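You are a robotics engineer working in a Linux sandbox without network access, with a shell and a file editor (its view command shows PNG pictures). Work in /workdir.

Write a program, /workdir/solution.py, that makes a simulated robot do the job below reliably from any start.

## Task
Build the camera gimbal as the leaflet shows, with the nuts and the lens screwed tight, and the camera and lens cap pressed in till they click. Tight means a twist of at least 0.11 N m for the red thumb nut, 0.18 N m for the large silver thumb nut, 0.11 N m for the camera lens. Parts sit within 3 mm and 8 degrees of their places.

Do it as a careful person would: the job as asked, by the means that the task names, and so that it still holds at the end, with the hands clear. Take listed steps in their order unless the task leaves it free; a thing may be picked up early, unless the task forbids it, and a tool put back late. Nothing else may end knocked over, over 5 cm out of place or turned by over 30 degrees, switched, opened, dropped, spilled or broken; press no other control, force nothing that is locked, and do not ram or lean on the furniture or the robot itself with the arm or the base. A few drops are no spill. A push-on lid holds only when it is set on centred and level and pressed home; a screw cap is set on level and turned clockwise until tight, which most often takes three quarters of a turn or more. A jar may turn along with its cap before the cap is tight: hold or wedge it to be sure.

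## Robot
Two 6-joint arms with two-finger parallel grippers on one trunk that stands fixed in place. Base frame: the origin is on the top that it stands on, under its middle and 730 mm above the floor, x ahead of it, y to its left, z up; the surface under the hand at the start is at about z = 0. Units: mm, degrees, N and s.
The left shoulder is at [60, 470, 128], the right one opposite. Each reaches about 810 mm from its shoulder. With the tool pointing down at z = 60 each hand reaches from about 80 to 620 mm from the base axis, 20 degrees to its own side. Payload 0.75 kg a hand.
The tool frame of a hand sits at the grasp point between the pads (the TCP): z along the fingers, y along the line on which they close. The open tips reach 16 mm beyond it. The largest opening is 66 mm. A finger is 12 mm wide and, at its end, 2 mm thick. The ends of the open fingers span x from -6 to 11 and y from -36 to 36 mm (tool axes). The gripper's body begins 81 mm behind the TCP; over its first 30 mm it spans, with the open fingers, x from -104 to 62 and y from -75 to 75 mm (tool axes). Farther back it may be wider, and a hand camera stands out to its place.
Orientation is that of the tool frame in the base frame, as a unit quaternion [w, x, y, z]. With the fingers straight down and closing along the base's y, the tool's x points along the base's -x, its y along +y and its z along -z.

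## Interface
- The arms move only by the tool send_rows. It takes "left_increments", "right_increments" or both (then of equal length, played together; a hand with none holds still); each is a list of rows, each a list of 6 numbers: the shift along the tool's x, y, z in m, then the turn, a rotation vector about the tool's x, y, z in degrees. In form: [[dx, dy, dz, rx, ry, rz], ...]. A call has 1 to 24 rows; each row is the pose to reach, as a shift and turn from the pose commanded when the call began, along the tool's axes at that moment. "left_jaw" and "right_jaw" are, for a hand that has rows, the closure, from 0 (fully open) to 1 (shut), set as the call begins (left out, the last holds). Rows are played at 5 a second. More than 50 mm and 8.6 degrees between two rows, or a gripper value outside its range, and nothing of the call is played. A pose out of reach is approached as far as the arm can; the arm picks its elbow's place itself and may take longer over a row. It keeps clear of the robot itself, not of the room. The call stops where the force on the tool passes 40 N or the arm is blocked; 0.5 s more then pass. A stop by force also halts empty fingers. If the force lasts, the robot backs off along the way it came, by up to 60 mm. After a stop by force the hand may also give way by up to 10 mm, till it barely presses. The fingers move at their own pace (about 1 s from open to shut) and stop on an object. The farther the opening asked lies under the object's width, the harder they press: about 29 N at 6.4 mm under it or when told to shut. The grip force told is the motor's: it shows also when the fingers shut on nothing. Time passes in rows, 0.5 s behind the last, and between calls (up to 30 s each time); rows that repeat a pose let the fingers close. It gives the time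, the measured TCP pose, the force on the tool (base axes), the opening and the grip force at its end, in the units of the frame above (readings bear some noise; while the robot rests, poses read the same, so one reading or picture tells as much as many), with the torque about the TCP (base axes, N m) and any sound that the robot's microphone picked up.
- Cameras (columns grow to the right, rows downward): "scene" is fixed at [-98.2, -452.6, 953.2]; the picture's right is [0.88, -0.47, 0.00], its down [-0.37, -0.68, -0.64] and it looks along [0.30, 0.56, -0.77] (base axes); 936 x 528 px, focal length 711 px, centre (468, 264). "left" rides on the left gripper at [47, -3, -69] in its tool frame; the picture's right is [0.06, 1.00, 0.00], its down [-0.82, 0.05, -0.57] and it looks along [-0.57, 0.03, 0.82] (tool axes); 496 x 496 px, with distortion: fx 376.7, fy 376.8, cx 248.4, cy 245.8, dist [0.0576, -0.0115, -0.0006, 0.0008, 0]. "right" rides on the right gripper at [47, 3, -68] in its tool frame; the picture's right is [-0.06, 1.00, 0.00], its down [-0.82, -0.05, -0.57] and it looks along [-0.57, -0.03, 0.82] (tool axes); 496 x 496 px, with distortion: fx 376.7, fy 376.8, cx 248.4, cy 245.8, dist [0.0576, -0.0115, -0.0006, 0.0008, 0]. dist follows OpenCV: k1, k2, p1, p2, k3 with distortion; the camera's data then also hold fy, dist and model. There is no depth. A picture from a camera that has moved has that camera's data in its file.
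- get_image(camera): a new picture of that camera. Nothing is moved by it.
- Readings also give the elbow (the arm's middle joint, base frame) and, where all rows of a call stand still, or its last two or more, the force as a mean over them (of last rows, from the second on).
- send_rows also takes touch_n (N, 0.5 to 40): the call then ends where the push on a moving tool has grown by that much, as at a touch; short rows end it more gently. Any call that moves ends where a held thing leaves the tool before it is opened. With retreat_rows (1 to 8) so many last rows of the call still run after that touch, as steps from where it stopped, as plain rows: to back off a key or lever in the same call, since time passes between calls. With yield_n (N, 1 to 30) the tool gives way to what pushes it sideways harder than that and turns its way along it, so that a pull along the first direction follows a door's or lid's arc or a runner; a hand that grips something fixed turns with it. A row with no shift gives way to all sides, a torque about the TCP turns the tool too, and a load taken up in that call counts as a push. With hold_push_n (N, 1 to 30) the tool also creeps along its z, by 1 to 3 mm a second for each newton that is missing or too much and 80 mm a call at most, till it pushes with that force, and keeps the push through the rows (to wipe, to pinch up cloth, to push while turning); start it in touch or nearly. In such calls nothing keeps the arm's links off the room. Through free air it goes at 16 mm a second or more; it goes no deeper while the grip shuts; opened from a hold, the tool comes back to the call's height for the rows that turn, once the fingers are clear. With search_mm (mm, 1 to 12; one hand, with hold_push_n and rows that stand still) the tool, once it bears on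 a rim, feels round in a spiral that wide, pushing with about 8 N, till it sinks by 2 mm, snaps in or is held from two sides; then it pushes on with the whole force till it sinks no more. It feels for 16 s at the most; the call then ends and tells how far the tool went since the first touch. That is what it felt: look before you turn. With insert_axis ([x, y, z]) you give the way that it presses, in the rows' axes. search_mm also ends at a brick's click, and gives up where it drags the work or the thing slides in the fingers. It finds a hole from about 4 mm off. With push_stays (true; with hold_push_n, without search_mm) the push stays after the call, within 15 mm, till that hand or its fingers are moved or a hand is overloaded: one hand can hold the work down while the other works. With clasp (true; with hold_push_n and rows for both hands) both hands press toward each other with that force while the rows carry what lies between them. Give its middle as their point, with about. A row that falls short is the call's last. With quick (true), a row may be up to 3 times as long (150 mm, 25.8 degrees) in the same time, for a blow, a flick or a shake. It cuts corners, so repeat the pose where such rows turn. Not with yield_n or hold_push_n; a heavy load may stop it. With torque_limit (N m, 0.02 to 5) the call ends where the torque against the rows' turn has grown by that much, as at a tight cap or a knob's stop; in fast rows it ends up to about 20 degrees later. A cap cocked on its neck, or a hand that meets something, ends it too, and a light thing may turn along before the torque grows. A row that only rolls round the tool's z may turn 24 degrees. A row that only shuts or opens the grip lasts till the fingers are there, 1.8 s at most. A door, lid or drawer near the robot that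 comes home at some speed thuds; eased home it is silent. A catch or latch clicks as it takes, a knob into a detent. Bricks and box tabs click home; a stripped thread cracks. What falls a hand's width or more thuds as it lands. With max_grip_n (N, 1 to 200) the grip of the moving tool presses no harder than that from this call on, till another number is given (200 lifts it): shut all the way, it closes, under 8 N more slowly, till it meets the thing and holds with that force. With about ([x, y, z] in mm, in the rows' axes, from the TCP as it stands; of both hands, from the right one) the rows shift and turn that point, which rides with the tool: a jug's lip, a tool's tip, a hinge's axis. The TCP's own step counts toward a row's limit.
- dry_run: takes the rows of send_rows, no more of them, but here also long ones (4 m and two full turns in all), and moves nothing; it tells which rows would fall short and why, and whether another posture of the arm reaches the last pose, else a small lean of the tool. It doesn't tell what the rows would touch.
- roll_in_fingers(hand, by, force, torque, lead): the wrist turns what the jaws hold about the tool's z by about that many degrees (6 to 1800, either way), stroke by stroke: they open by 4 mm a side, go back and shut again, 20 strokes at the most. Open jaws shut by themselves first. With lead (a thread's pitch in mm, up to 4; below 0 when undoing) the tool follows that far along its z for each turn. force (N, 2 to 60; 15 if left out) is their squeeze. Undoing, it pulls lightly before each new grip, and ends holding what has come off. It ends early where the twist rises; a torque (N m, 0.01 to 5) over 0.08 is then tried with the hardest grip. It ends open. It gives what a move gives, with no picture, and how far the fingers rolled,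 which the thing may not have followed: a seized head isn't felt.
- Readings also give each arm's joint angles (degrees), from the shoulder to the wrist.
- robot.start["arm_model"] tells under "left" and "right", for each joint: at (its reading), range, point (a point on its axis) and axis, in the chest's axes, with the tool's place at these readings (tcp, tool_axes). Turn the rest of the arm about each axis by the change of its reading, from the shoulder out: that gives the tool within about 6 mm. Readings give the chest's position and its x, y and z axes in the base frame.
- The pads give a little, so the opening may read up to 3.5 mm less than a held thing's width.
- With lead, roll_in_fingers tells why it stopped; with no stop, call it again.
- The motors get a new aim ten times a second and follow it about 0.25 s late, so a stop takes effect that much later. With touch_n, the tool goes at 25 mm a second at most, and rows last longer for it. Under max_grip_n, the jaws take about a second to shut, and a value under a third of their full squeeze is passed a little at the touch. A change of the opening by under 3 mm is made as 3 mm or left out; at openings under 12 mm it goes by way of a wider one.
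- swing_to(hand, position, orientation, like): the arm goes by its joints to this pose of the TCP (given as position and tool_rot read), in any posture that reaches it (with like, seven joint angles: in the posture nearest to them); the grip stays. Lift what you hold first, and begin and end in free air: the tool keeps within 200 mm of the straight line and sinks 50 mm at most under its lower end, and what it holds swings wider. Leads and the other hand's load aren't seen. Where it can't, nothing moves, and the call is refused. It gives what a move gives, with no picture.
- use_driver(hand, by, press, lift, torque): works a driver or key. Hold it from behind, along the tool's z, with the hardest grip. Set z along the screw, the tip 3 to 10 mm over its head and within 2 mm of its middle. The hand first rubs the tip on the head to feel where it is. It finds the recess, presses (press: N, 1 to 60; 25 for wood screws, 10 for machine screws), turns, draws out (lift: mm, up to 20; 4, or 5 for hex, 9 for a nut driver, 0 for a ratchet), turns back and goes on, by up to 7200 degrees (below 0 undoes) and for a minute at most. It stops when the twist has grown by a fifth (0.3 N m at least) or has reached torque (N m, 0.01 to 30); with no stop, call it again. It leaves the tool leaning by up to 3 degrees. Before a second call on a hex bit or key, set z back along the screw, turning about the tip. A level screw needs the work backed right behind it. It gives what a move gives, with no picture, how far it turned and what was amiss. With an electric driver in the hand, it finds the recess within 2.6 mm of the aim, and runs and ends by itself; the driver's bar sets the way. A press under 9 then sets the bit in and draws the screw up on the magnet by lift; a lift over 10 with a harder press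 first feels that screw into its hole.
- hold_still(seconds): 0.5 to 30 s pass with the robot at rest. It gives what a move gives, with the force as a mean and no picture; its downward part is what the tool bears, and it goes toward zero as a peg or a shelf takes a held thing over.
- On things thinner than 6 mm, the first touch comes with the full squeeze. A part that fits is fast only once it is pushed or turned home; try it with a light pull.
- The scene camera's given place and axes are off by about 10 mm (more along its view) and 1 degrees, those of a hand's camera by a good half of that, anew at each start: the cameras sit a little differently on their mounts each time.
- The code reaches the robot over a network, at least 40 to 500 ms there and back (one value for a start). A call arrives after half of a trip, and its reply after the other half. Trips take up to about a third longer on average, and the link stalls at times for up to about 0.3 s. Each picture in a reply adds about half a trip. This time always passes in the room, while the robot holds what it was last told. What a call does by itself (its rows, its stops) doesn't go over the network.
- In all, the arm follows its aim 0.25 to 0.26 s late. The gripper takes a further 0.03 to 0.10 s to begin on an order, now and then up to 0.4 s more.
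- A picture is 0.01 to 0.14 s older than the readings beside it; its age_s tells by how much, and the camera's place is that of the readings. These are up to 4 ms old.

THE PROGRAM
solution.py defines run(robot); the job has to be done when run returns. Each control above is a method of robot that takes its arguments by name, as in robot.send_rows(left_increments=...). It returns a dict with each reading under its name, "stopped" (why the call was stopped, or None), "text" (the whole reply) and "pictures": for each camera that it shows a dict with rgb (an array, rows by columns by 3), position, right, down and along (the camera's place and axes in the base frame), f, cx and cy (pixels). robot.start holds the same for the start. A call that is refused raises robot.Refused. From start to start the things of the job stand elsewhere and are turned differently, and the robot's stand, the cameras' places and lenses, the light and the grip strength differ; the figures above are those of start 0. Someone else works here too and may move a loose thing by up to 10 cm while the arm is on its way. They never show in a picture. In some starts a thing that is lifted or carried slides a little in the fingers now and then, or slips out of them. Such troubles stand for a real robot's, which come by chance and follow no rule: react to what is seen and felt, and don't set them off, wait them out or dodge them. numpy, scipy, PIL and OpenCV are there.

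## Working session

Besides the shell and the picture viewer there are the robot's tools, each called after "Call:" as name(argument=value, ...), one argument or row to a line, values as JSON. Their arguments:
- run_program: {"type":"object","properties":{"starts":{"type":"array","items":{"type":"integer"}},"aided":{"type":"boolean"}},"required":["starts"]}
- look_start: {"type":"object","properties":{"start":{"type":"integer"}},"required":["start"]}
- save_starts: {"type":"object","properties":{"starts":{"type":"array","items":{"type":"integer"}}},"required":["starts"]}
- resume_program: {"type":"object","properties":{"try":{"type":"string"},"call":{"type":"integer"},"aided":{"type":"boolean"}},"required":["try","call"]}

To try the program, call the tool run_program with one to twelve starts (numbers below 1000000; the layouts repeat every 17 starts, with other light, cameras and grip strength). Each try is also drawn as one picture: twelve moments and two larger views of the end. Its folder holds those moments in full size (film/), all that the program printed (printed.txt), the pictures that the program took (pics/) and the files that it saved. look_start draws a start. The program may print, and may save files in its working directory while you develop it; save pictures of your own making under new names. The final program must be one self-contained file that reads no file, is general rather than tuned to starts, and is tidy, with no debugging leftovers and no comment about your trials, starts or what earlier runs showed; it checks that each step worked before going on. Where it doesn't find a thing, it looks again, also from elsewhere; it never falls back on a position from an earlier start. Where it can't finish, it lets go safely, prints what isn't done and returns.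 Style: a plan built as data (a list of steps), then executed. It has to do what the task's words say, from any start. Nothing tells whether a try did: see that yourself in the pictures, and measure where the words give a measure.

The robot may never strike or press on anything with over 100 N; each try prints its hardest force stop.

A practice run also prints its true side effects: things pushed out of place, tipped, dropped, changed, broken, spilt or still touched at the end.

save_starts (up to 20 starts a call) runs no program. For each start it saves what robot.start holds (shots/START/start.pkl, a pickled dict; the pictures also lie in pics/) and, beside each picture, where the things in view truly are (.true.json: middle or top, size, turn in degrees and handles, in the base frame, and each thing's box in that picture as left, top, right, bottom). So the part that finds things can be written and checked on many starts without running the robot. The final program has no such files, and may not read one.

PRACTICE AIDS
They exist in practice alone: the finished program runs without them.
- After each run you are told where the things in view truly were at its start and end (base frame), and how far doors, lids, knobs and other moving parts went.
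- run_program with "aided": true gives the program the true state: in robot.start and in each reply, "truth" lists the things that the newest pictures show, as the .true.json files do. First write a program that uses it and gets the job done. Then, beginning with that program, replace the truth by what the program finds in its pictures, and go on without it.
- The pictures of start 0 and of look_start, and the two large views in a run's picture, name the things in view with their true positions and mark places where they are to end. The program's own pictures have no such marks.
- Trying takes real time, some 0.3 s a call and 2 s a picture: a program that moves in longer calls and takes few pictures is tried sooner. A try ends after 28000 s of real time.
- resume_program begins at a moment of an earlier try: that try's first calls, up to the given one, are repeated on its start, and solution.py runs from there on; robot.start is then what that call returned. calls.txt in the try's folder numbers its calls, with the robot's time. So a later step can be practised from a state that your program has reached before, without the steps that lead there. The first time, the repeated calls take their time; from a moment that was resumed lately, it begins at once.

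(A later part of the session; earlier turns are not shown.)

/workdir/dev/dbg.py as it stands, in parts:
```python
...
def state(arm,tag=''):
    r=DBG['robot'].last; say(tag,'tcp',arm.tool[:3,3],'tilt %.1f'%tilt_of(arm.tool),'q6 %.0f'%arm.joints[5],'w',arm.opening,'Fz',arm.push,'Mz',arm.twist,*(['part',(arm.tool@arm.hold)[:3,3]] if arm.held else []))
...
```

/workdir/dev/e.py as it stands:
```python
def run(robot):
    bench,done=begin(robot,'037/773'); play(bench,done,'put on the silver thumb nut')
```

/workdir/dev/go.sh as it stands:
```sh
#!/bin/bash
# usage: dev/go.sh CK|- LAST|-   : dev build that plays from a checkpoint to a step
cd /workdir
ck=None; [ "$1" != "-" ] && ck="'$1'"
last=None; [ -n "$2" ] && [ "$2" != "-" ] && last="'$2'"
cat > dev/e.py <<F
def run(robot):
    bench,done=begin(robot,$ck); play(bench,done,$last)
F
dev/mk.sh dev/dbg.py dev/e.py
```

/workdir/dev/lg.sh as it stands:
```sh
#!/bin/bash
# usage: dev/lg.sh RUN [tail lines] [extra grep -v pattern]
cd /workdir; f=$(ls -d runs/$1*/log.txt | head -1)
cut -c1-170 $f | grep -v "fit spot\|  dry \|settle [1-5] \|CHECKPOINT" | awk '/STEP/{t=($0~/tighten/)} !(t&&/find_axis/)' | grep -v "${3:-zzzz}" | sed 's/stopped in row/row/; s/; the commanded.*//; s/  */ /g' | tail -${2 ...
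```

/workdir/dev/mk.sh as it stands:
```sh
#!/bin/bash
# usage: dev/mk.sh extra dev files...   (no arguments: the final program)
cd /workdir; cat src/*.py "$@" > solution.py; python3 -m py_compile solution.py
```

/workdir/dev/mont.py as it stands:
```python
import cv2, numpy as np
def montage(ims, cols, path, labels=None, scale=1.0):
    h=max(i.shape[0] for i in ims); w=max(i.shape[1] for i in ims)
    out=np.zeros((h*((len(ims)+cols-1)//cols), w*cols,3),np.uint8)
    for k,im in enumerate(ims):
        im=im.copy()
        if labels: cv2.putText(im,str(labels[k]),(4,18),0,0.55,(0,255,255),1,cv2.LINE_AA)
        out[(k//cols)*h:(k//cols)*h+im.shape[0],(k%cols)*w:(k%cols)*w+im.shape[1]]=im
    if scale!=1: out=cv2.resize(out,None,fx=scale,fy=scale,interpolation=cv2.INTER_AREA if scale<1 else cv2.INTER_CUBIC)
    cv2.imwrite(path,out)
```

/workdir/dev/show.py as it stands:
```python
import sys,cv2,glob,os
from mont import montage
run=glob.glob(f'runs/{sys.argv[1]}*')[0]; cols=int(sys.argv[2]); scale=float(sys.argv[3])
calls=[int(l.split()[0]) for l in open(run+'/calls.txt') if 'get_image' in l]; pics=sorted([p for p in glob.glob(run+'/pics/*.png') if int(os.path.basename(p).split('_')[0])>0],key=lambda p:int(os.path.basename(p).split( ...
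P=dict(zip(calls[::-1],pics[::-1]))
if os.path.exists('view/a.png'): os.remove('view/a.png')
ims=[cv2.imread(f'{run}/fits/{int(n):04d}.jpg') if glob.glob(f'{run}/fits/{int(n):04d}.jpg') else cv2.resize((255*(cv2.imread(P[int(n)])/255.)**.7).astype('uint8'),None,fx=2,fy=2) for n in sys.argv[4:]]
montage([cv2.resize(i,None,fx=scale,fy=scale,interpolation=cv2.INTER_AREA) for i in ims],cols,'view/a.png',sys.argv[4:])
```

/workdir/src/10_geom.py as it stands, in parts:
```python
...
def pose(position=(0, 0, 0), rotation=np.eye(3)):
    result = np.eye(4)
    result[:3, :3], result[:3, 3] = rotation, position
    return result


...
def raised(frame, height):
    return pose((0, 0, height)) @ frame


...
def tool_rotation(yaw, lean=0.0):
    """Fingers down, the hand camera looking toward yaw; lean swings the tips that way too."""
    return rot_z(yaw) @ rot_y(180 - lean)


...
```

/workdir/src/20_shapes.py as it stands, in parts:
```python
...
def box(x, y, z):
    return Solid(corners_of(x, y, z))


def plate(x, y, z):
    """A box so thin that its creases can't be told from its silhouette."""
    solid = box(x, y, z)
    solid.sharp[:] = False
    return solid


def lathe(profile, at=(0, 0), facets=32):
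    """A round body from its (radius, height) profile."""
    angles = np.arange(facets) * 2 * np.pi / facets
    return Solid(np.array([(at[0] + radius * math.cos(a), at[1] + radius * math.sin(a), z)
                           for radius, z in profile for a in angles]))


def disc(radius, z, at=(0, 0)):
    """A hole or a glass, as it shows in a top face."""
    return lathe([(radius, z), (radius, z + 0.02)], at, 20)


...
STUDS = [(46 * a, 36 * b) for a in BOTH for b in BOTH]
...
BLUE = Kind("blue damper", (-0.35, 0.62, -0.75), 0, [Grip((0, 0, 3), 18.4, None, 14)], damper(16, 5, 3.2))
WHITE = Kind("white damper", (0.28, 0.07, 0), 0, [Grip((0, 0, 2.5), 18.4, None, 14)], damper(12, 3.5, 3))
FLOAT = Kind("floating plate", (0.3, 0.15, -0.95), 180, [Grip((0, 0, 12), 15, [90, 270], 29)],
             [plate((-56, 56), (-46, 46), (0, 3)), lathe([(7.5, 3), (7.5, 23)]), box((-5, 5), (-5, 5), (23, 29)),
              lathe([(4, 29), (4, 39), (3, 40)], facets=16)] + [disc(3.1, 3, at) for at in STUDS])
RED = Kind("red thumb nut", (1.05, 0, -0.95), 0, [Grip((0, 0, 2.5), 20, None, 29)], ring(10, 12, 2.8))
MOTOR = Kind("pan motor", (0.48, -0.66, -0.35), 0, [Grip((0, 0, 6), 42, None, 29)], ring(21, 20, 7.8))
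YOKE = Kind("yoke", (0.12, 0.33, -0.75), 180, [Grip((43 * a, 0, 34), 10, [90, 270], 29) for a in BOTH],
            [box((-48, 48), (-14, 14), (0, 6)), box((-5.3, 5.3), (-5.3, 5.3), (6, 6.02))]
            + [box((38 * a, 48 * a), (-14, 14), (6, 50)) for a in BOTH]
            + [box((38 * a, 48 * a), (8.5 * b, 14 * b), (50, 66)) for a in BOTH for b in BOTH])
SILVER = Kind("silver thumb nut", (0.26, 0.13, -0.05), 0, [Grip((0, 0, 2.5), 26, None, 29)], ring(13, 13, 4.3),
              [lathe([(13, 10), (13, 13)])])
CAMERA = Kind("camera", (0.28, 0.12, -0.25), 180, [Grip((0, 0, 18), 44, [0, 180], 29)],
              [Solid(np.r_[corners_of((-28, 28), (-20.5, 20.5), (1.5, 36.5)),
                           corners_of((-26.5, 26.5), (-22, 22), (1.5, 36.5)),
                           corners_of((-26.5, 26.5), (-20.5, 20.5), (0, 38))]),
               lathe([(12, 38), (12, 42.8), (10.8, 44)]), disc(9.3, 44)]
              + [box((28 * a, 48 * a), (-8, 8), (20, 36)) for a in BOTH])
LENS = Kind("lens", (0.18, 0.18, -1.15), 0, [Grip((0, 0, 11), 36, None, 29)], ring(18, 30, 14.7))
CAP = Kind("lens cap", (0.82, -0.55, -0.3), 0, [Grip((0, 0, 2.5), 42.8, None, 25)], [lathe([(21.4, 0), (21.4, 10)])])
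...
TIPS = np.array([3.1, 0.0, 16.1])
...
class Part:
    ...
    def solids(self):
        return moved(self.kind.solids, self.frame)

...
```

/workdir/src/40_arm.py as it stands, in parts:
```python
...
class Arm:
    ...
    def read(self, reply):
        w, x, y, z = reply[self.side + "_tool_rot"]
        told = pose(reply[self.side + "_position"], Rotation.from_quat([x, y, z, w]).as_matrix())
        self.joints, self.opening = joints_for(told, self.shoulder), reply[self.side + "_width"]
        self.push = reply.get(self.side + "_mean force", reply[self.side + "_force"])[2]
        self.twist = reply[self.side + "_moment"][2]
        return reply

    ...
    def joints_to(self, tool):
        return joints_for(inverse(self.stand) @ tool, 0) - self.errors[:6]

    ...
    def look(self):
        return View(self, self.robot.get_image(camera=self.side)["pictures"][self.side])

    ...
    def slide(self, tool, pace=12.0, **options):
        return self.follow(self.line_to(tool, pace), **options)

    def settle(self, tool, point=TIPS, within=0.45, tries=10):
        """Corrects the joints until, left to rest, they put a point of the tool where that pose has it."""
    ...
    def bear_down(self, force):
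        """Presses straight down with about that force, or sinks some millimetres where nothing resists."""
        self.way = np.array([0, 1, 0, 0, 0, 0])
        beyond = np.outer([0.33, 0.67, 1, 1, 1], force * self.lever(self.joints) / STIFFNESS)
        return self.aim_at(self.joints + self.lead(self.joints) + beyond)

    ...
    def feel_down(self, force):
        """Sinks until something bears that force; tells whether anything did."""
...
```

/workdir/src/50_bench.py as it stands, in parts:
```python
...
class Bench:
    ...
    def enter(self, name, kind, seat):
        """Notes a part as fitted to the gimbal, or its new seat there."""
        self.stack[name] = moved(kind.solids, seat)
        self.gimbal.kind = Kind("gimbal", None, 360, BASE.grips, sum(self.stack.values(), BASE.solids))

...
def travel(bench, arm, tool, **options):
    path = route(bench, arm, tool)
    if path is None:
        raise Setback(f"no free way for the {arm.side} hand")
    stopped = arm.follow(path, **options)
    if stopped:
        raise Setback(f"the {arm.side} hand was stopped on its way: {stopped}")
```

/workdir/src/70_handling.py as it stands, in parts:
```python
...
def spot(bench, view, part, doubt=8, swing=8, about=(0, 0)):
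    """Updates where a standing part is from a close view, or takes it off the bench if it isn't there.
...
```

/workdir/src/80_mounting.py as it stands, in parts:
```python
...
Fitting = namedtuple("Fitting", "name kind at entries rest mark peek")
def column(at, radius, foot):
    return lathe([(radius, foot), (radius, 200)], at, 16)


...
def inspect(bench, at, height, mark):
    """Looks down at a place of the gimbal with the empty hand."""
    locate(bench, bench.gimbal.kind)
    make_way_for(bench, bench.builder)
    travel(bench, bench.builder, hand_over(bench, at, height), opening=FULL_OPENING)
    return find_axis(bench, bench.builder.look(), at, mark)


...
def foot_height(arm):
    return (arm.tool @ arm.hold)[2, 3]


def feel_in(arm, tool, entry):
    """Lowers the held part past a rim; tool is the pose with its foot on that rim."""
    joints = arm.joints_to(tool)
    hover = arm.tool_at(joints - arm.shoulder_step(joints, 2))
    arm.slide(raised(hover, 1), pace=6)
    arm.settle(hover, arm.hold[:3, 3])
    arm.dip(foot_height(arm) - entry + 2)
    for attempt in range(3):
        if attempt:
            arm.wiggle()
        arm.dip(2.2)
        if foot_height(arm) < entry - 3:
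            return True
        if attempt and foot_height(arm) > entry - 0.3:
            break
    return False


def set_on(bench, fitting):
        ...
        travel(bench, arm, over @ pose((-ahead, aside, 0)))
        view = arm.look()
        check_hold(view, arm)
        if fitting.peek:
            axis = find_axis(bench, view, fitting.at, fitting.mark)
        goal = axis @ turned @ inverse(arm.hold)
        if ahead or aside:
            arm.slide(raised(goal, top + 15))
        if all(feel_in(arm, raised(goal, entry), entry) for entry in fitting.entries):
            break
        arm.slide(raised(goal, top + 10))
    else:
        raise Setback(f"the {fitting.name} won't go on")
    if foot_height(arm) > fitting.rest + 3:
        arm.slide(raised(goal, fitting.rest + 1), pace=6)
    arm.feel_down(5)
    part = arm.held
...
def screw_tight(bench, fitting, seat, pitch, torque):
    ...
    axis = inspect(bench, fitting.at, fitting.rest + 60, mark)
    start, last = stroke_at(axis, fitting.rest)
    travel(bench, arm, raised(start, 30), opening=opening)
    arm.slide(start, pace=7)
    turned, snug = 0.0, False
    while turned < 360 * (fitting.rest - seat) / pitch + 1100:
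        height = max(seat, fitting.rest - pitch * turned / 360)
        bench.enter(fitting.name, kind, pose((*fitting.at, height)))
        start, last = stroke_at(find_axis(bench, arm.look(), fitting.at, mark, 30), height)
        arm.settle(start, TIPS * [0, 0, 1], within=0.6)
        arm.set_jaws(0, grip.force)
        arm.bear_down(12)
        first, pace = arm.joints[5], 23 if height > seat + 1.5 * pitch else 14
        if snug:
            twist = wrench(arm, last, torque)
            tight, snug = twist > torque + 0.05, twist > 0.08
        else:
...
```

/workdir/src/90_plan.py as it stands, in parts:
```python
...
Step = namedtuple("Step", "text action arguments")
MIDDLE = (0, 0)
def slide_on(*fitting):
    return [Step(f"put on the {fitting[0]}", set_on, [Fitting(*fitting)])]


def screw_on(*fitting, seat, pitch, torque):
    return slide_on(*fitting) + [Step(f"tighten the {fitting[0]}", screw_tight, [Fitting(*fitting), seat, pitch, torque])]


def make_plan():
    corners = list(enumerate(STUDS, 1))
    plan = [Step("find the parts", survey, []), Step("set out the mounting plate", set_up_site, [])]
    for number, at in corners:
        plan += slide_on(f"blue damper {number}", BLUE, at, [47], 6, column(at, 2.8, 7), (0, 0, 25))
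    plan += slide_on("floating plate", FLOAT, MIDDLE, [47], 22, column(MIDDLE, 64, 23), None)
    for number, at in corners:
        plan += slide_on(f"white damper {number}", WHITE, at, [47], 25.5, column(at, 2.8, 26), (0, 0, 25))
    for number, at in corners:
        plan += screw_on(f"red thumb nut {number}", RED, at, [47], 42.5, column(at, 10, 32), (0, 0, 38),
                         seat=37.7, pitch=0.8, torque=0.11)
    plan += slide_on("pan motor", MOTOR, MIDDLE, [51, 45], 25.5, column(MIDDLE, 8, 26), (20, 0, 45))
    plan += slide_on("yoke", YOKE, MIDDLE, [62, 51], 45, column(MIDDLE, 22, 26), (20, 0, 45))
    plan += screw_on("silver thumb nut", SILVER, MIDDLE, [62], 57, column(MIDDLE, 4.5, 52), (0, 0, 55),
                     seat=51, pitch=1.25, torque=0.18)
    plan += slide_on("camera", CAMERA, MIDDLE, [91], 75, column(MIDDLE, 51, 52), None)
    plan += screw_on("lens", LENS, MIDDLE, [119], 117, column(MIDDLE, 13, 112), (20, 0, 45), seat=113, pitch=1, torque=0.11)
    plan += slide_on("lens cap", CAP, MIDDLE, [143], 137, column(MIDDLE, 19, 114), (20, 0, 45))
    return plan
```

```bash
cd /workdir; python3 - <<'E'
p='src/20_shapes.py'; s=open(p).read()
old=s[s.index('             [plate((-56, 56)'):s.index('RED = ')]
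s=s.replace(old,'''             [plate((-56, 56), (-46, 46), (0, 4)), lathe([(7.5, 4), (7.5, 23.5)]), box((-5, 5), (-5, 5), (23.5, 29.5)),
              lathe([(4, 29.5), (4, 39), (3, 40)], facets=16)] + [disc(3.1, 4, at) for at in STUDS])
''')
open(p,'w').write(s)

p='src/80_mounting.py'; s=open(p).read()
s=s.replace('''def feel_in(arm, tool, entry):
    """Lowers the held part past a rim; tool is the pose with its foot on that rim."""''','''def feel_in(arm, tool, entry, rest):
    """Lowers the held part past a rim on its way to rest; tool is the pose with its foot on that rim."""''')
s=s.replace("if foot_height(arm) < entry - 3:","if foot_height(arm) < max(entry - 3, rest + 1.2):")
s=s.replace("feel_in(arm, raised(goal, entry), entry) for","feel_in(arm, raised(goal, entry), entry, fitting.rest) for")
s+='''

def press_home(bench, fitting, seat, opening):
    """Presses a part down with the fingertips, harder and harder, till it clicks."""
    arm, kind = bench.builder, fitting.kind
    top = kind.solids[0].corners[:, 2].max()
    axis = inspect(bench, fitting.at, fitting.rest + top + 40, column(fitting.at, kind.radius + 1, fitting.rest))
    tools = [axis @ pose((0, 0, fitting.rest + top), tool_rotation(yaw)) @ pose(-TIPS) for yaw in (90, 270)]
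    tool = min(tools, key=lambda tool: abs(arm.joints_to(tool)[5]))
    travel(bench, arm, raised(tool, 25), opening=opening)
    arm.slide(raised(tool, 4), pace=6)
    arm.settle(raised(tool, 2), within=0.8)
    arm.feel_down(4)
    for force in (10, 15, 20, 25, 30, 34):
        reply = arm.bear_down(force)
        state(arm, f"press {force}")
        if "click" in reply["text"]:
            break
    arm.slide(raised(tool, 40), pace=7)
    bench.enter(fitting.name, kind, pose((*fitting.at, seat)))
    spot(bench, arm.look(), bench.gimbal)
'''
open(p,'w').write(s)
p='src/90_plan.py'; s=open(p).read()
s=s[:s.index('def make_plan')]+'''def press_in(*fitting, seat, opening):
    return slide_on(*fitting) + [Step(f"press the {fitting[0]} home", press_home, [Fitting(*fitting), seat, opening])]


def make_plan():
    corners = list(enumerate(STUDS, 1))
    plan = [Step("find the parts", survey, []), Step("set out the mounting plate", set_up_site, [])]
    for number, at in corners:
        plan += slide_on(f"blue damper {number}", BLUE, at, [47], 6, column(at, 2.8, 7), (0, 0, 25))
    plan += slide_on("floating plate", FLOAT, MIDDLE, [47], 22, column(MIDDLE, 64, 23), None)
    for number, at in corners:
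        plan += slide_on(f"white damper {number}", WHITE, at, [47], 26, column(at, 2.8, 27), (0, 0, 25))
    for number, at in corners:
        plan += screw_on(f"red thumb nut {number}", RED, at, [47], 42.5, column(at, 10, 32), (0, 0, 38),
                         seat=38, pitch=0.8, torque=0.11)
    plan += slide_on("pan motor", MOTOR, MIDDLE, [51.5, 45.5], 26, column(MIDDLE, 8, 27), (20, 0, 45))
    plan += slide_on("yoke", YOKE, MIDDLE, [62, 51.5], 46, column(MIDDLE, 22, 27), (20, 0, 45))
    plan += screw_on("silver thumb nut", SILVER, MIDDLE, [62], 59.2, column(MIDDLE, 4.5, 53), (0, 0, 55),
                     seat=52, pitch=1.25, torque=0.18)
    plan += press_in("camera", CAMERA, MIDDLE, [92], 80, column(MIDDLE, 51, 53), (0, 55, 40), seat=76, opening=38)
    plan += screw_on("lens", LENS, MIDDLE, [120], 117, column(MIDDLE, 13, 113), (20, 0, 45), seat=114, pitch=1, torque=0.11)
    plan += press_in("lens cap", CAP, MIDDLE, [144], 141, column(MIDDLE, 19, 115), (20, 0, 45), seat=138, opening=16)
    return plan
'''
open(p,'w').write(s)
E
cat >> dev/dbg.py <<'E'
def restack(bench,done):
    plan=make_plan(); names=[s.text for s in plan]
    for s in plan[2:names.index(done)+1]:
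        f=s.arguments[0]; bench.enter(f.name,f.kind,pose((*f.at,f.rest if len(s.arguments)==1 else s.arguments[1])))
_begin=begin
def begin(robot,ck=None):
    b,d=_begin(robot,ck)
    if d and b.stack: restack(b,d)
    return b,d
E
dev/go.sh 038/1091 'press the camera home'
```

```text
(no output)
```

Call:
resume_program(
  try="038_start0",
  call=1091,
  aided=true,
)

```text
start 0: the program ran to its end; ended at 2707 s after 374 calls; force stops 0; side effects: none; picture: runs/039_start0/film.png
truly, at the start (base frame, mm): gimbal mounting plate middle [267.0, 248.0, 24.0], turned 96.0 degrees; tall blue damper middle [299.0, 5.0, 8.0], turned 125.0 degrees; short white damper middle [357.0, 322.0, 6.0], turned 93.0 degrees; tall blue damper middle [224.0, -6.0, 8.0], turned -95.0 degrees; short white damper middle [136.0, 360.0, 6.0], turned -109.0 degrees; tall blue damper middle [351.0, -31.0, 8.0], turned 71.0 degrees; short white damper middle [375.0, 134.0, 6.0], turned 172.0 degrees; tall blue damper middle [431.0, 83.0, 8.0], turned 125.0 degrees; short white damper middle [343.0, 415.0, 6.0], turned 126.0 degrees; floating plate middle [462.0, 280.0, 20.0], turned -90.0 degrees; pan motor middle [479.0, 11.0, 10.0], turned -144.0 degrees; gimbal yoke middle [360.0, -121.0, 33.0], turned 138.0 degrees; red thumb nut middle [300.0, 379.0, 6.0], turned 64.0 degrees; red thumb nut middle [400.0, 28.0, 6.0], turned -59.0 degrees; red thumb nut middle [405.0, -35.0, 6.0], turned 101.0 degrees; red thumb nut middle [468.0, 411.0, 6.0], turned -3.0 degrees
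truly, at the end (base frame, mm): gimbal mounting plate middle [219.0, 184.0, 24.0], turned 77.0 degrees; short white damper middle [194.0, 237.0, 32.0], turned 50.0 degrees; short white damper middle [243.0, 132.0, 32.0], turned -123.0 degrees; tall blue damper middle [244.0, 132.0, 14.0], turned 78.0 degrees; short white damper middle [174.0, 148.0, 32.0], turned 148.0 degrees; tall blue damper middle [174.0, 148.0, 14.0], turned 110.0 degrees; floating plate middle [219.0, 185.0, 42.0], turned 77.0 degrees; pan motor middle [219.0, 184.0, 36.0], turned -146.0 degrees; gimbal yoke middle [219.0, 184.0, 79.0], turned -103.0 degrees; red thumb nut middle [194.0, 237.0, 44.0], turned -9.0 degrees; red thumb nut middle [174.0, 147.0, 44.0], turned -111.0 degrees; red thumb nut middle [244.0, 132.0, 44.0], turned 60.0 degrees; red thumb nut middle [264.0, 221.0, 44.0], turned -72.0 degrees; survey camera middle [219.0, 184.0, 98.0], turned -103.0 degrees; camera lens middle [228.0, -116.0, 15.0], turned -75.0 degrees; lens cap middle [437.0, -244.0, 6.0], turned -83.0 degrees
```

```bash
cd /workdir; dev/lg.sh 039 80; grep CHECK runs/039_start0/log.txt
```

```text
[1132 2092s] spin tcp [220.82 170.81 77.4 ] tilt 0.4 q6 3 w 32.9 Fz -0.3 Mz 0.01
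[1137 2102s] spin tcp [221.14 171.8 76.62] tilt 0.4 q6 75 w 24.1 Fz 16.2 Mz 0.01
[1139 2105s] spin tcp [221.54 172.2 76.73] tilt 0.4 q6 4 w 33.2 Fz -0.3 Mz -0.04
[1148 2122s] spin tcp [222.34 172.69 74.95] tilt 0.3 q6 75 w 24.1 Fz 8.3 Mz 0.03
[1150 2126s] spin tcp [222.54 172.98 75.26] tilt 0.4 q6 4 w 33.2 Fz -1.2 Mz 0.02
[1155 2136s] spin tcp [220.83 171.39 76.02] tilt 0.2 q6 75 w 24.8 Fz 10.7 Mz 0.07
[1157 2140s] spin tcp [220.44 171.7 76.22] tilt 0.4 q6 4 w 32.9 Fz -1.2 Mz -0.01
[1162 2150s] spin tcp [221.04 171.6 76.12] tilt 0.4 q6 75 w 24.1 Fz 15.1 Mz 0.03
[1164 2154s] spin tcp [221.15 172.6 76.33] tilt 0.5 q6 4 w 33.2 Fz -1.8 Mz -0.02
[1170 2165s] spin tcp [221.13 172.2 76.03] tilt 0.1 q6 75 w 24.8 Fz 11.7 Mz 0.01
[1172 2169s] spin tcp [220.83 172.1 76.32] tilt 0.2 q6 4 w 32.9 Fz -0.7 Mz 0.0
[1180 2185s] spin tcp [221.43 172.7 75.83] tilt 0.2 q6 75 w 24.8 Fz 15.3 Mz 0.0
[1182 2188s] spin tcp [222.23 173.01 75.93] tilt 0.2 q6 7 w 32.9 Fz -0.5 Mz 0.01
[1188 2199s] spin tcp [220.83 172.42 75.21] tilt 0.5 q6 74 w 24.1 Fz 11.3 Mz 0.05
[1190 2202s] spin tcp [221.03 172.42 75.41] tilt 0.5 q6 7 w 33.2 Fz -0.2 Mz 0.0
[1197 2216s] spin tcp [221.43 172.9 74.73] tilt 0.2 q6 75 w 24.1 Fz 14.4 Mz 0.04
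[1199 2219s] spin tcp [221.74 173. 74.94] tilt 0.2 q6 7 w 33.2 Fz -0.3 Mz 0.01
[1205 2231s] spin tcp [220.73 171.81 74.91] tilt 0.3 q6 75 w 24.8 Fz 14.4 Mz 0.04
[1207 2235s] spin tcp [220.64 173.12 75.12] tilt 0.5 q6 7 w 32.9 Fz -1.4 Mz -0.01
[1214 2249s] settle 6 [-0.53 0.72 -0.15]
[1217 2254s] spin tcp [221.44 174.62 73.83] tilt 0.3 q6 74 w 24.5 Fz 9.3 Mz 0.09
[1219 2257s] spin tcp [221.64 174.72 74.03] tilt 0.3 q6 7 w 33.2 Fz 0.0 Mz 0.0
[1226 2271s] spin tcp [220.54 173.5 73.94] tilt 0.1 q6 75 w 24.1 Fz 10.9 Mz 0.01
[1228 2275s] spin tcp [220.14 174.21 74.23] tilt 0.3 q6 7 w 33.2 Fz -0.3 Mz -0.03
[1236 2288s] spin tcp [220.73 173.73 74.11] tilt 0.5 q6 75 w 24.8 Fz 11.4 Mz -0.01
[1238 2292s] spin tcp [220.94 174.95 74.81] tilt 0.8 q6 7 w 32.5 Fz -0.7 Mz -0.05
[1247 2309s] spin tcp [220.84 174.62 73.33] tilt 0.3 q6 75 w 24.8 Fz 10.0 Mz 0.03
[1249 2313s] spin tcp [220.95 175.63 73.74] tilt 0.5 q6 7 w 32.9 Fz -1.1 Mz -0.06
[1255 2324s] spin tcp [220.24 175.13 73.93] tilt 0.4 q6 75 w 24.1 Fz 10.5 Mz 0.03
[1257 2327s] spin tcp [220.75 176.03 74.33] tilt 0.4 q6 7 w 33.2 Fz -1.2 Mz 0.01
[1264 2341s] spin tcp [220.46 176.43 73.34] tilt 0.5 q6 75 w 24.1 Fz 9.7 Mz 0.01
[1266 2344s] spin tcp [221.06 177.24 73.84] tilt 0.6 q6 7 w 33.2 Fz 0.0 Mz -0.04
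[1273 2358s] spin tcp [219.15 177.04 72.63] tilt 0.4 q6 75 w 24.8 Fz 11.8 Mz 0.05
[1275 2362s] spin tcp [219.55 177.24 73.14] tilt 0.4 q6 10 w 32.9 Fz -1.1 Mz 0.0
[1282 2374s] spin tcp [219.35 177.73 72.84] tilt 0.3 q6 75 w 24.8 Fz 8.8 Mz 0.05
[1284 2377s] spin tcp [219.17 179.14 73.25] tilt 0.5 q6 10 w 32.9 Fz -0.7 Mz 0.01
[1289 2386s] spin tcp [219.26 178.85 72.24] tilt 0.5 q6 75 w 24.8 Fz 9.1 Mz 0.0
[1291 2390s] spin tcp [220.26 179.25 72.65] tilt 0.5 q6 10 w 32.5 Fz -0.5 Mz 0.0
[1298 2403s] spin tcp [219.46 179.26 72.84] tilt 0.5 q6 75 w 24.1 Fz 12.2 Mz 0.03
[1300 2407s] spin tcp [220.57 180.57 73.05] tilt 0.7 q6 10 w 33.2 Fz -1.0 Mz 0.03
[1307 2420s] settle 6 [0.14 0.01 0.33]
[1310 2425s] spin tcp [219.56 180.25 72.15] tilt 0.4 q6 75 w 24.1 Fz 12.8 Mz 0.02
[1312 2429s] spin tcp [219.77 180.86 72.16] tilt 0.5 q6 10 w 33.2 Fz -0.9 Mz 0.01
[1317 2438s] spin tcp [219.27 180.57 72.64] tilt 0.7 q6 75 w 24.8 Fz 15.0 Mz 0.02
[1319 2442s] spin tcp [219.27 181.18 72.84] tilt 0.8 q6 10 w 32.5 Fz -0.5 Mz 0.03
[1326 2455s] spin tcp [219.87 181.45 70.87] tilt 0.3 q6 75 w 24.8 Fz 11.8 Mz 0.0
[1328 2459s] spin tcp [220.68 182.66 71.18] tilt 0.4 q6 10 w 32.9 Fz -0.6 Mz 0.03
[1336 2474s] spin tcp [219.47 181.67 70.85] tilt 0.6 q6 75 w 24.8 Fz 10.5 Mz 0.01
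[1338 2477s] spin tcp [220.57 182.28 71.15] tilt 0.7 q6 10 w 32.9 Fz -0.8 Mz 0.01
[1345 2491s] spin tcp [218.86 181.38 71.34] tilt 0.7 q6 75 w 24.8 Fz 11.1 Mz 0.04
[1347 2494s] spin tcp [218.95 181.28 71.53] tilt 0.8 q6 13 w 32.5 Fz -0.6 Mz 0.03
[1355 2509s] spin tcp [219.07 181.04 71.27] tilt 0.2 q6 75 w 24.5 Fz 12.8 Mz 0.04
[1357 2513s] spin tcp [218.79 182.25 71.88] tilt 0.4 q6 13 w 32.5 Fz -2.1 Mz -0.01
[1364 2526s] spin tcp [219.88 182.25 70.68] tilt 0.2 q6 75 w 24.1 Fz 12.3 Mz -0.03
[1366 2529s] spin tcp [219.79 183.47 70.98] tilt 0.6 q6 14 w 33.2 Fz -0.7 Mz 0.01
[1371 2539s] spin tcp [219.47 182.27 70.56] tilt 0.5 q6 75 w 24.1 Fz 13.4 Mz 0.1
[1373 2543s] spin tcp [219.97 182.58 70.95] tilt 0.7 q6 13 w 33.2 Fz -0.8 Mz 0.03
[1383 2558s] wrench 0.330 [0.17, 0.21, 0.22, 0.34, 0.33] tcp [219.67 183.06 69.97] tilt 0.4 q6 34 w 24.1 Fz 12.8 Mz 0.33
[1387 2563s] STEP put on the camera
[1401 2589s] picked camera by right lean 0 at [463. -91.] tcp [460.78 -88.82 56.01] tilt 0.9 q6 -43 w 43.4 Fz -5.0 Mz 0.0 part [460.06 -92.8 20.54]
[1406 2599s] feel_down True 2 tcp [252.9 32.48 34.85] tilt 0.4 q6 28 w 43.4 Fz 2.76 Mz -0.03 part [249.96 29.89 -0.64]
[1409 2603s] put down [252. 30.]
[1424 2633s] picked camera by left lean 0 at [250. 31.] tcp [247.83 31.11 61.87] tilt 0.5 q6 75 w 43.4 Fz -5.0 Mz -0.01 part [249.54 32.88 26.73]
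[1427 2636s] fit check_hold q 0.68 n 243 at [273.39 169.16 131.84] moved [-0.11 -0.34 -0.02] [-0. -0. -0.]
[1427 2636s] fit find_axis q 0.55 n 96 at [219.73 182.65 0. ] moved [-0.41 0.02 0. ] [-0. -0. 0.4]
[1434 2650s] dip 4.2 went 3.2 tcp [219.91 181.54 126.2 ] tilt 0.8 q6 44 w 43.4 Fz 1.3 Mz -0.09 part [219.97 183.71 91.05]
[1435 2652s] dip 2.2 went 1.4 tcp [219.62 181.46 124.78] tilt 1.1 q6 44 w 43.4 Fz 0.9 Mz -0.03 part [219.49 183.75 89.64]
[1436 2658s] wiggle tcp [220.63 181.66 122.79] tilt 1.2 q6 44 w 43.4 Fz -1.1 Mz -0.01 part [220.52 184.15 87.66]
[1437 2659s] dip 2.2 went 1.3 tcp [220.03 181.68 121.47] tilt 1.7 q6 44 w 43.4 Fz -1.0 Mz -0.02 part [219.69 184.35 86.36]
[1441 2666s] feel_down True 3 tcp [220.12 181.5 112.17] tilt 1.1 q6 44 w 43.4 Fz 2.25 Mz -0.01 part [219.97 183.78 77.03]
[1444 2670s] STEP press the camera home
[1447 2674s] fit find_axis q 0.51 n 362 at [220.44 183.66 -0. ] moved [-0.03 -0.01 -0. ] [-0. -0. -0.1]
[1457 2693s] feel_down True 6 tcp [224.85 184.93 131.07] tilt 1.3 q6 -46 w 38.1 Fz 5.0 Mz -0.03
[1458 2695s] press 10 tcp [224.94 184.94 130.86] tilt 1.2 q6 -45 w 38.1 Fz 10.37 Mz 0.0
[1459 2697s] press 15 tcp [224.94 185.06 130.64] tilt 1.3 q6 -45 w 38.1 Fz 14.15 Mz 0.03
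[1460 2699s] press 20 tcp [224.84 184.97 130.42] tilt 1.4 q6 -45 w 38.1 Fz 17.15 Mz -0.01
[1461 2700s] press 25 tcp [224.83 185.08 130.21] tilt 1.5 q6 -45 w 38.1 Fz 20.29 Mz 0.02
[1462 2702s] > send_rows {} ['heard: snap']
[1462 2702s] press 30 tcp [224.63 185.09 129.4 ] tilt 1.5 q6 -45 w 38.1 Fz 28.23 Mz -0.05
[1463 2704s] press 34 tcp [224.62 185.2 129.39] tilt 1.6 q6 -44 w 38.1 Fz 36.5 Mz 0.0
[1387 2563s] CHECKPOINT tighten the silver thumb nut cpu 85
[1444 2670s] CHECKPOINT put on the camera cpu 90
[1465 2706s] CHECKPOINT press the camera home cpu 93
```

```bash
cd /workdir; python3 - <<'E'
p='src/80_mounting.py'; s=open(p).read()
s=s.replace('if "click" in reply["text"]:','if "heard" in reply["text"]:')
s=s.replace("fitting.at, mark, 30), height)","fitting.at, mark, 30 if snug else 8), height)")
open(p,'w').write(s)
p='src/90_plan.py'; s=open(p).read()
s=s.replace('[92], 80,','[92], 77,').replace('[120], 117,','[120], 117.8,').replace('[144], 141,','[144], 141.8,')
open(p,'w').write(s)
E
sed -i 's/^watch(Arm,.spin.*/watch(Arm,"spin",lambda a,r,n:len(a)>2 and state(a[0],"  spin"))/' dev/dbg.py
dev/go.sh 039/1465 -
```

```text
(no output)
```

Call:
resume_program(
  try="039_start0",
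  call=1465,
  aided=true,
)

```text
start 0: the program ran to its end; ended at 2746 s after 23 calls; force stops 0; side effects: none; picture: runs/040_start0/film.png
truly, at the start (base frame, mm): gimbal mounting plate middle [267.0, 248.0, 24.0], turned 96.0 degrees; tall blue damper middle [299.0, 5.0, 8.0], turned 125.0 degrees; short white damper middle [357.0, 322.0, 6.0], turned 93.0 degrees; tall blue damper middle [224.0, -6.0, 8.0], turned -95.0 degrees; short white damper middle [136.0, 360.0, 6.0], turned -109.0 degrees; tall blue damper middle [351.0, -31.0, 8.0], turned 71.0 degrees; short white damper middle [375.0, 134.0, 6.0], turned 172.0 degrees; tall blue damper middle [431.0, 83.0, 8.0], turned 125.0 degrees; short white damper middle [343.0, 415.0, 6.0], turned 126.0 degrees; floating plate middle [462.0, 280.0, 20.0], turned -90.0 degrees; pan motor middle [479.0, 11.0, 10.0], turned -144.0 degrees; gimbal yoke middle [360.0, -121.0, 33.0], turned 138.0 degrees; red thumb nut middle [300.0, 379.0, 6.0], turned 64.0 degrees; red thumb nut middle [400.0, 28.0, 6.0], turned -59.0 degrees; red thumb nut middle [405.0, -35.0, 6.0], turned 101.0 degrees; red thumb nut middle [468.0, 411.0, 6.0], turned -3.0 degrees
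truly, at the end (base frame, mm): gimbal mounting plate middle [219.0, 184.0, 24.0], turned 77.0 degrees; short white damper middle [194.0, 237.0, 32.0], turned 50.0 degrees; tall blue damper middle [244.0, 132.0, 14.0], turned 78.0 degrees; short white damper middle [174.0, 148.0, 32.0], turned 148.0 degrees; tall blue damper middle [174.0, 148.0, 14.0], turned 110.0 degrees; floating plate middle [219.0, 185.0, 42.0], turned 77.0 degrees; pan motor middle [219.0, 184.0, 36.0], turned -146.0 degrees; gimbal yoke middle [219.0, 184.0, 79.0], turned -103.0 degrees; red thumb nut middle [194.0, 237.0, 44.0], turned -9.0 degrees; red thumb nut middle [174.0, 147.0, 44.0], turned -111.0 degrees; red thumb nut middle [244.0, 132.0, 44.0], turned 60.0 degrees; red thumb nut middle [264.0, 221.0, 44.0], turned -72.0 degrees; survey camera middle [219.0, 184.0, 98.0], turned -103.0 degrees; camera lens middle [224.0, 44.0, 15.0], turned -134.0 degrees; lens cap middle [437.0, -244.0, 6.0], turned -83.0 degrees; gimbal leaflet middle [631.0, 80.0, 133.0], turned -90.0 degrees
```

```bash
cd /workdir; dev/lg.sh 040 70; grep CHECK runs/040_start0/log.txt
```

```text
[1465 2707s] STEP put on the lens
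[1480 2733s] picked lens by right lean 0 at [ 229. -117.] tcp [ 227.87 -115.37 53.33] tilt 0.7 q6 -1 w 36.0 Fz -3.1 Mz 0.01 part [ 227.27 -116.5 26.27]
[1485 2742s] feel_down True 2 tcp [226.25 42.69 26.81] tilt 0.1 q6 67 w 36.0 Fz 3.93 Mz -0.01 part [225.32 42.56 -0.27]
[1488 2745s] ',step.text); step.action(bench,*step.arguments); save_state(bench,step.text)
 ~~~~~~~~~~~^^^^^^^^^^^^^^^^^^^^^^^
 File "solution.py", line 1415, in set_on
 fetch(bench, fitting.kind)
 ~~~~~^^^^^^^^^^^^^^^^^^^^^
 File "solution.py", line 1302, in fetch
 relay(bench, part, np.where(elsewhere, costs, math.inf))
 ~~~~~^^^^^^^^^^^^^^^^^^^^^^^^^^^^^^^^^^^^^^^^^^^^^^^^^^^
 File "solution.py", line 1284, in relay
 return put_down(bench, arm, frame)
 File "solution.py", line 1605, in h
 n=DBG['robot'].n; r=g(*a,**k); show(a,r,DBG['robot'].n-n); return r
 ~^^^^^^^^
 File "solution.py", line 1245, in put_down
 spot(bench, arm.look(), part)
 ~~~~^^^^^^^^^^^^^^^^^^^^^^^^^
 File "solution.py", line 1198, in spot
 raise Setback(f"the {part.kind.name} is not where it was")
<run_path>.Setback: the lens is not where it was
```

```bash
cd /workdir; grep "fit spot" runs/040_start0/log.txt | cut -c1-140; n=$(ls runs/040_start0/fits | sed 's/.jpg//' | tr '\n' ' '); echo $n; python3 dev/show.py 040 2 0.7 $n
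```

```text
[1471 2717s]   fit spot q 0.58 n 174 at [ 229.06 -116.97   -0.  ] moved [ 0.06  0.38 -0.  ] [ 0. -0.  0.]
[1488 2745s]   fit spot q 0.38 n 174 at [225.1   42.51  -0.  ] moved [-0.21 -0.06 -0.  ] [0. 0. 0.]
1471 1488
```

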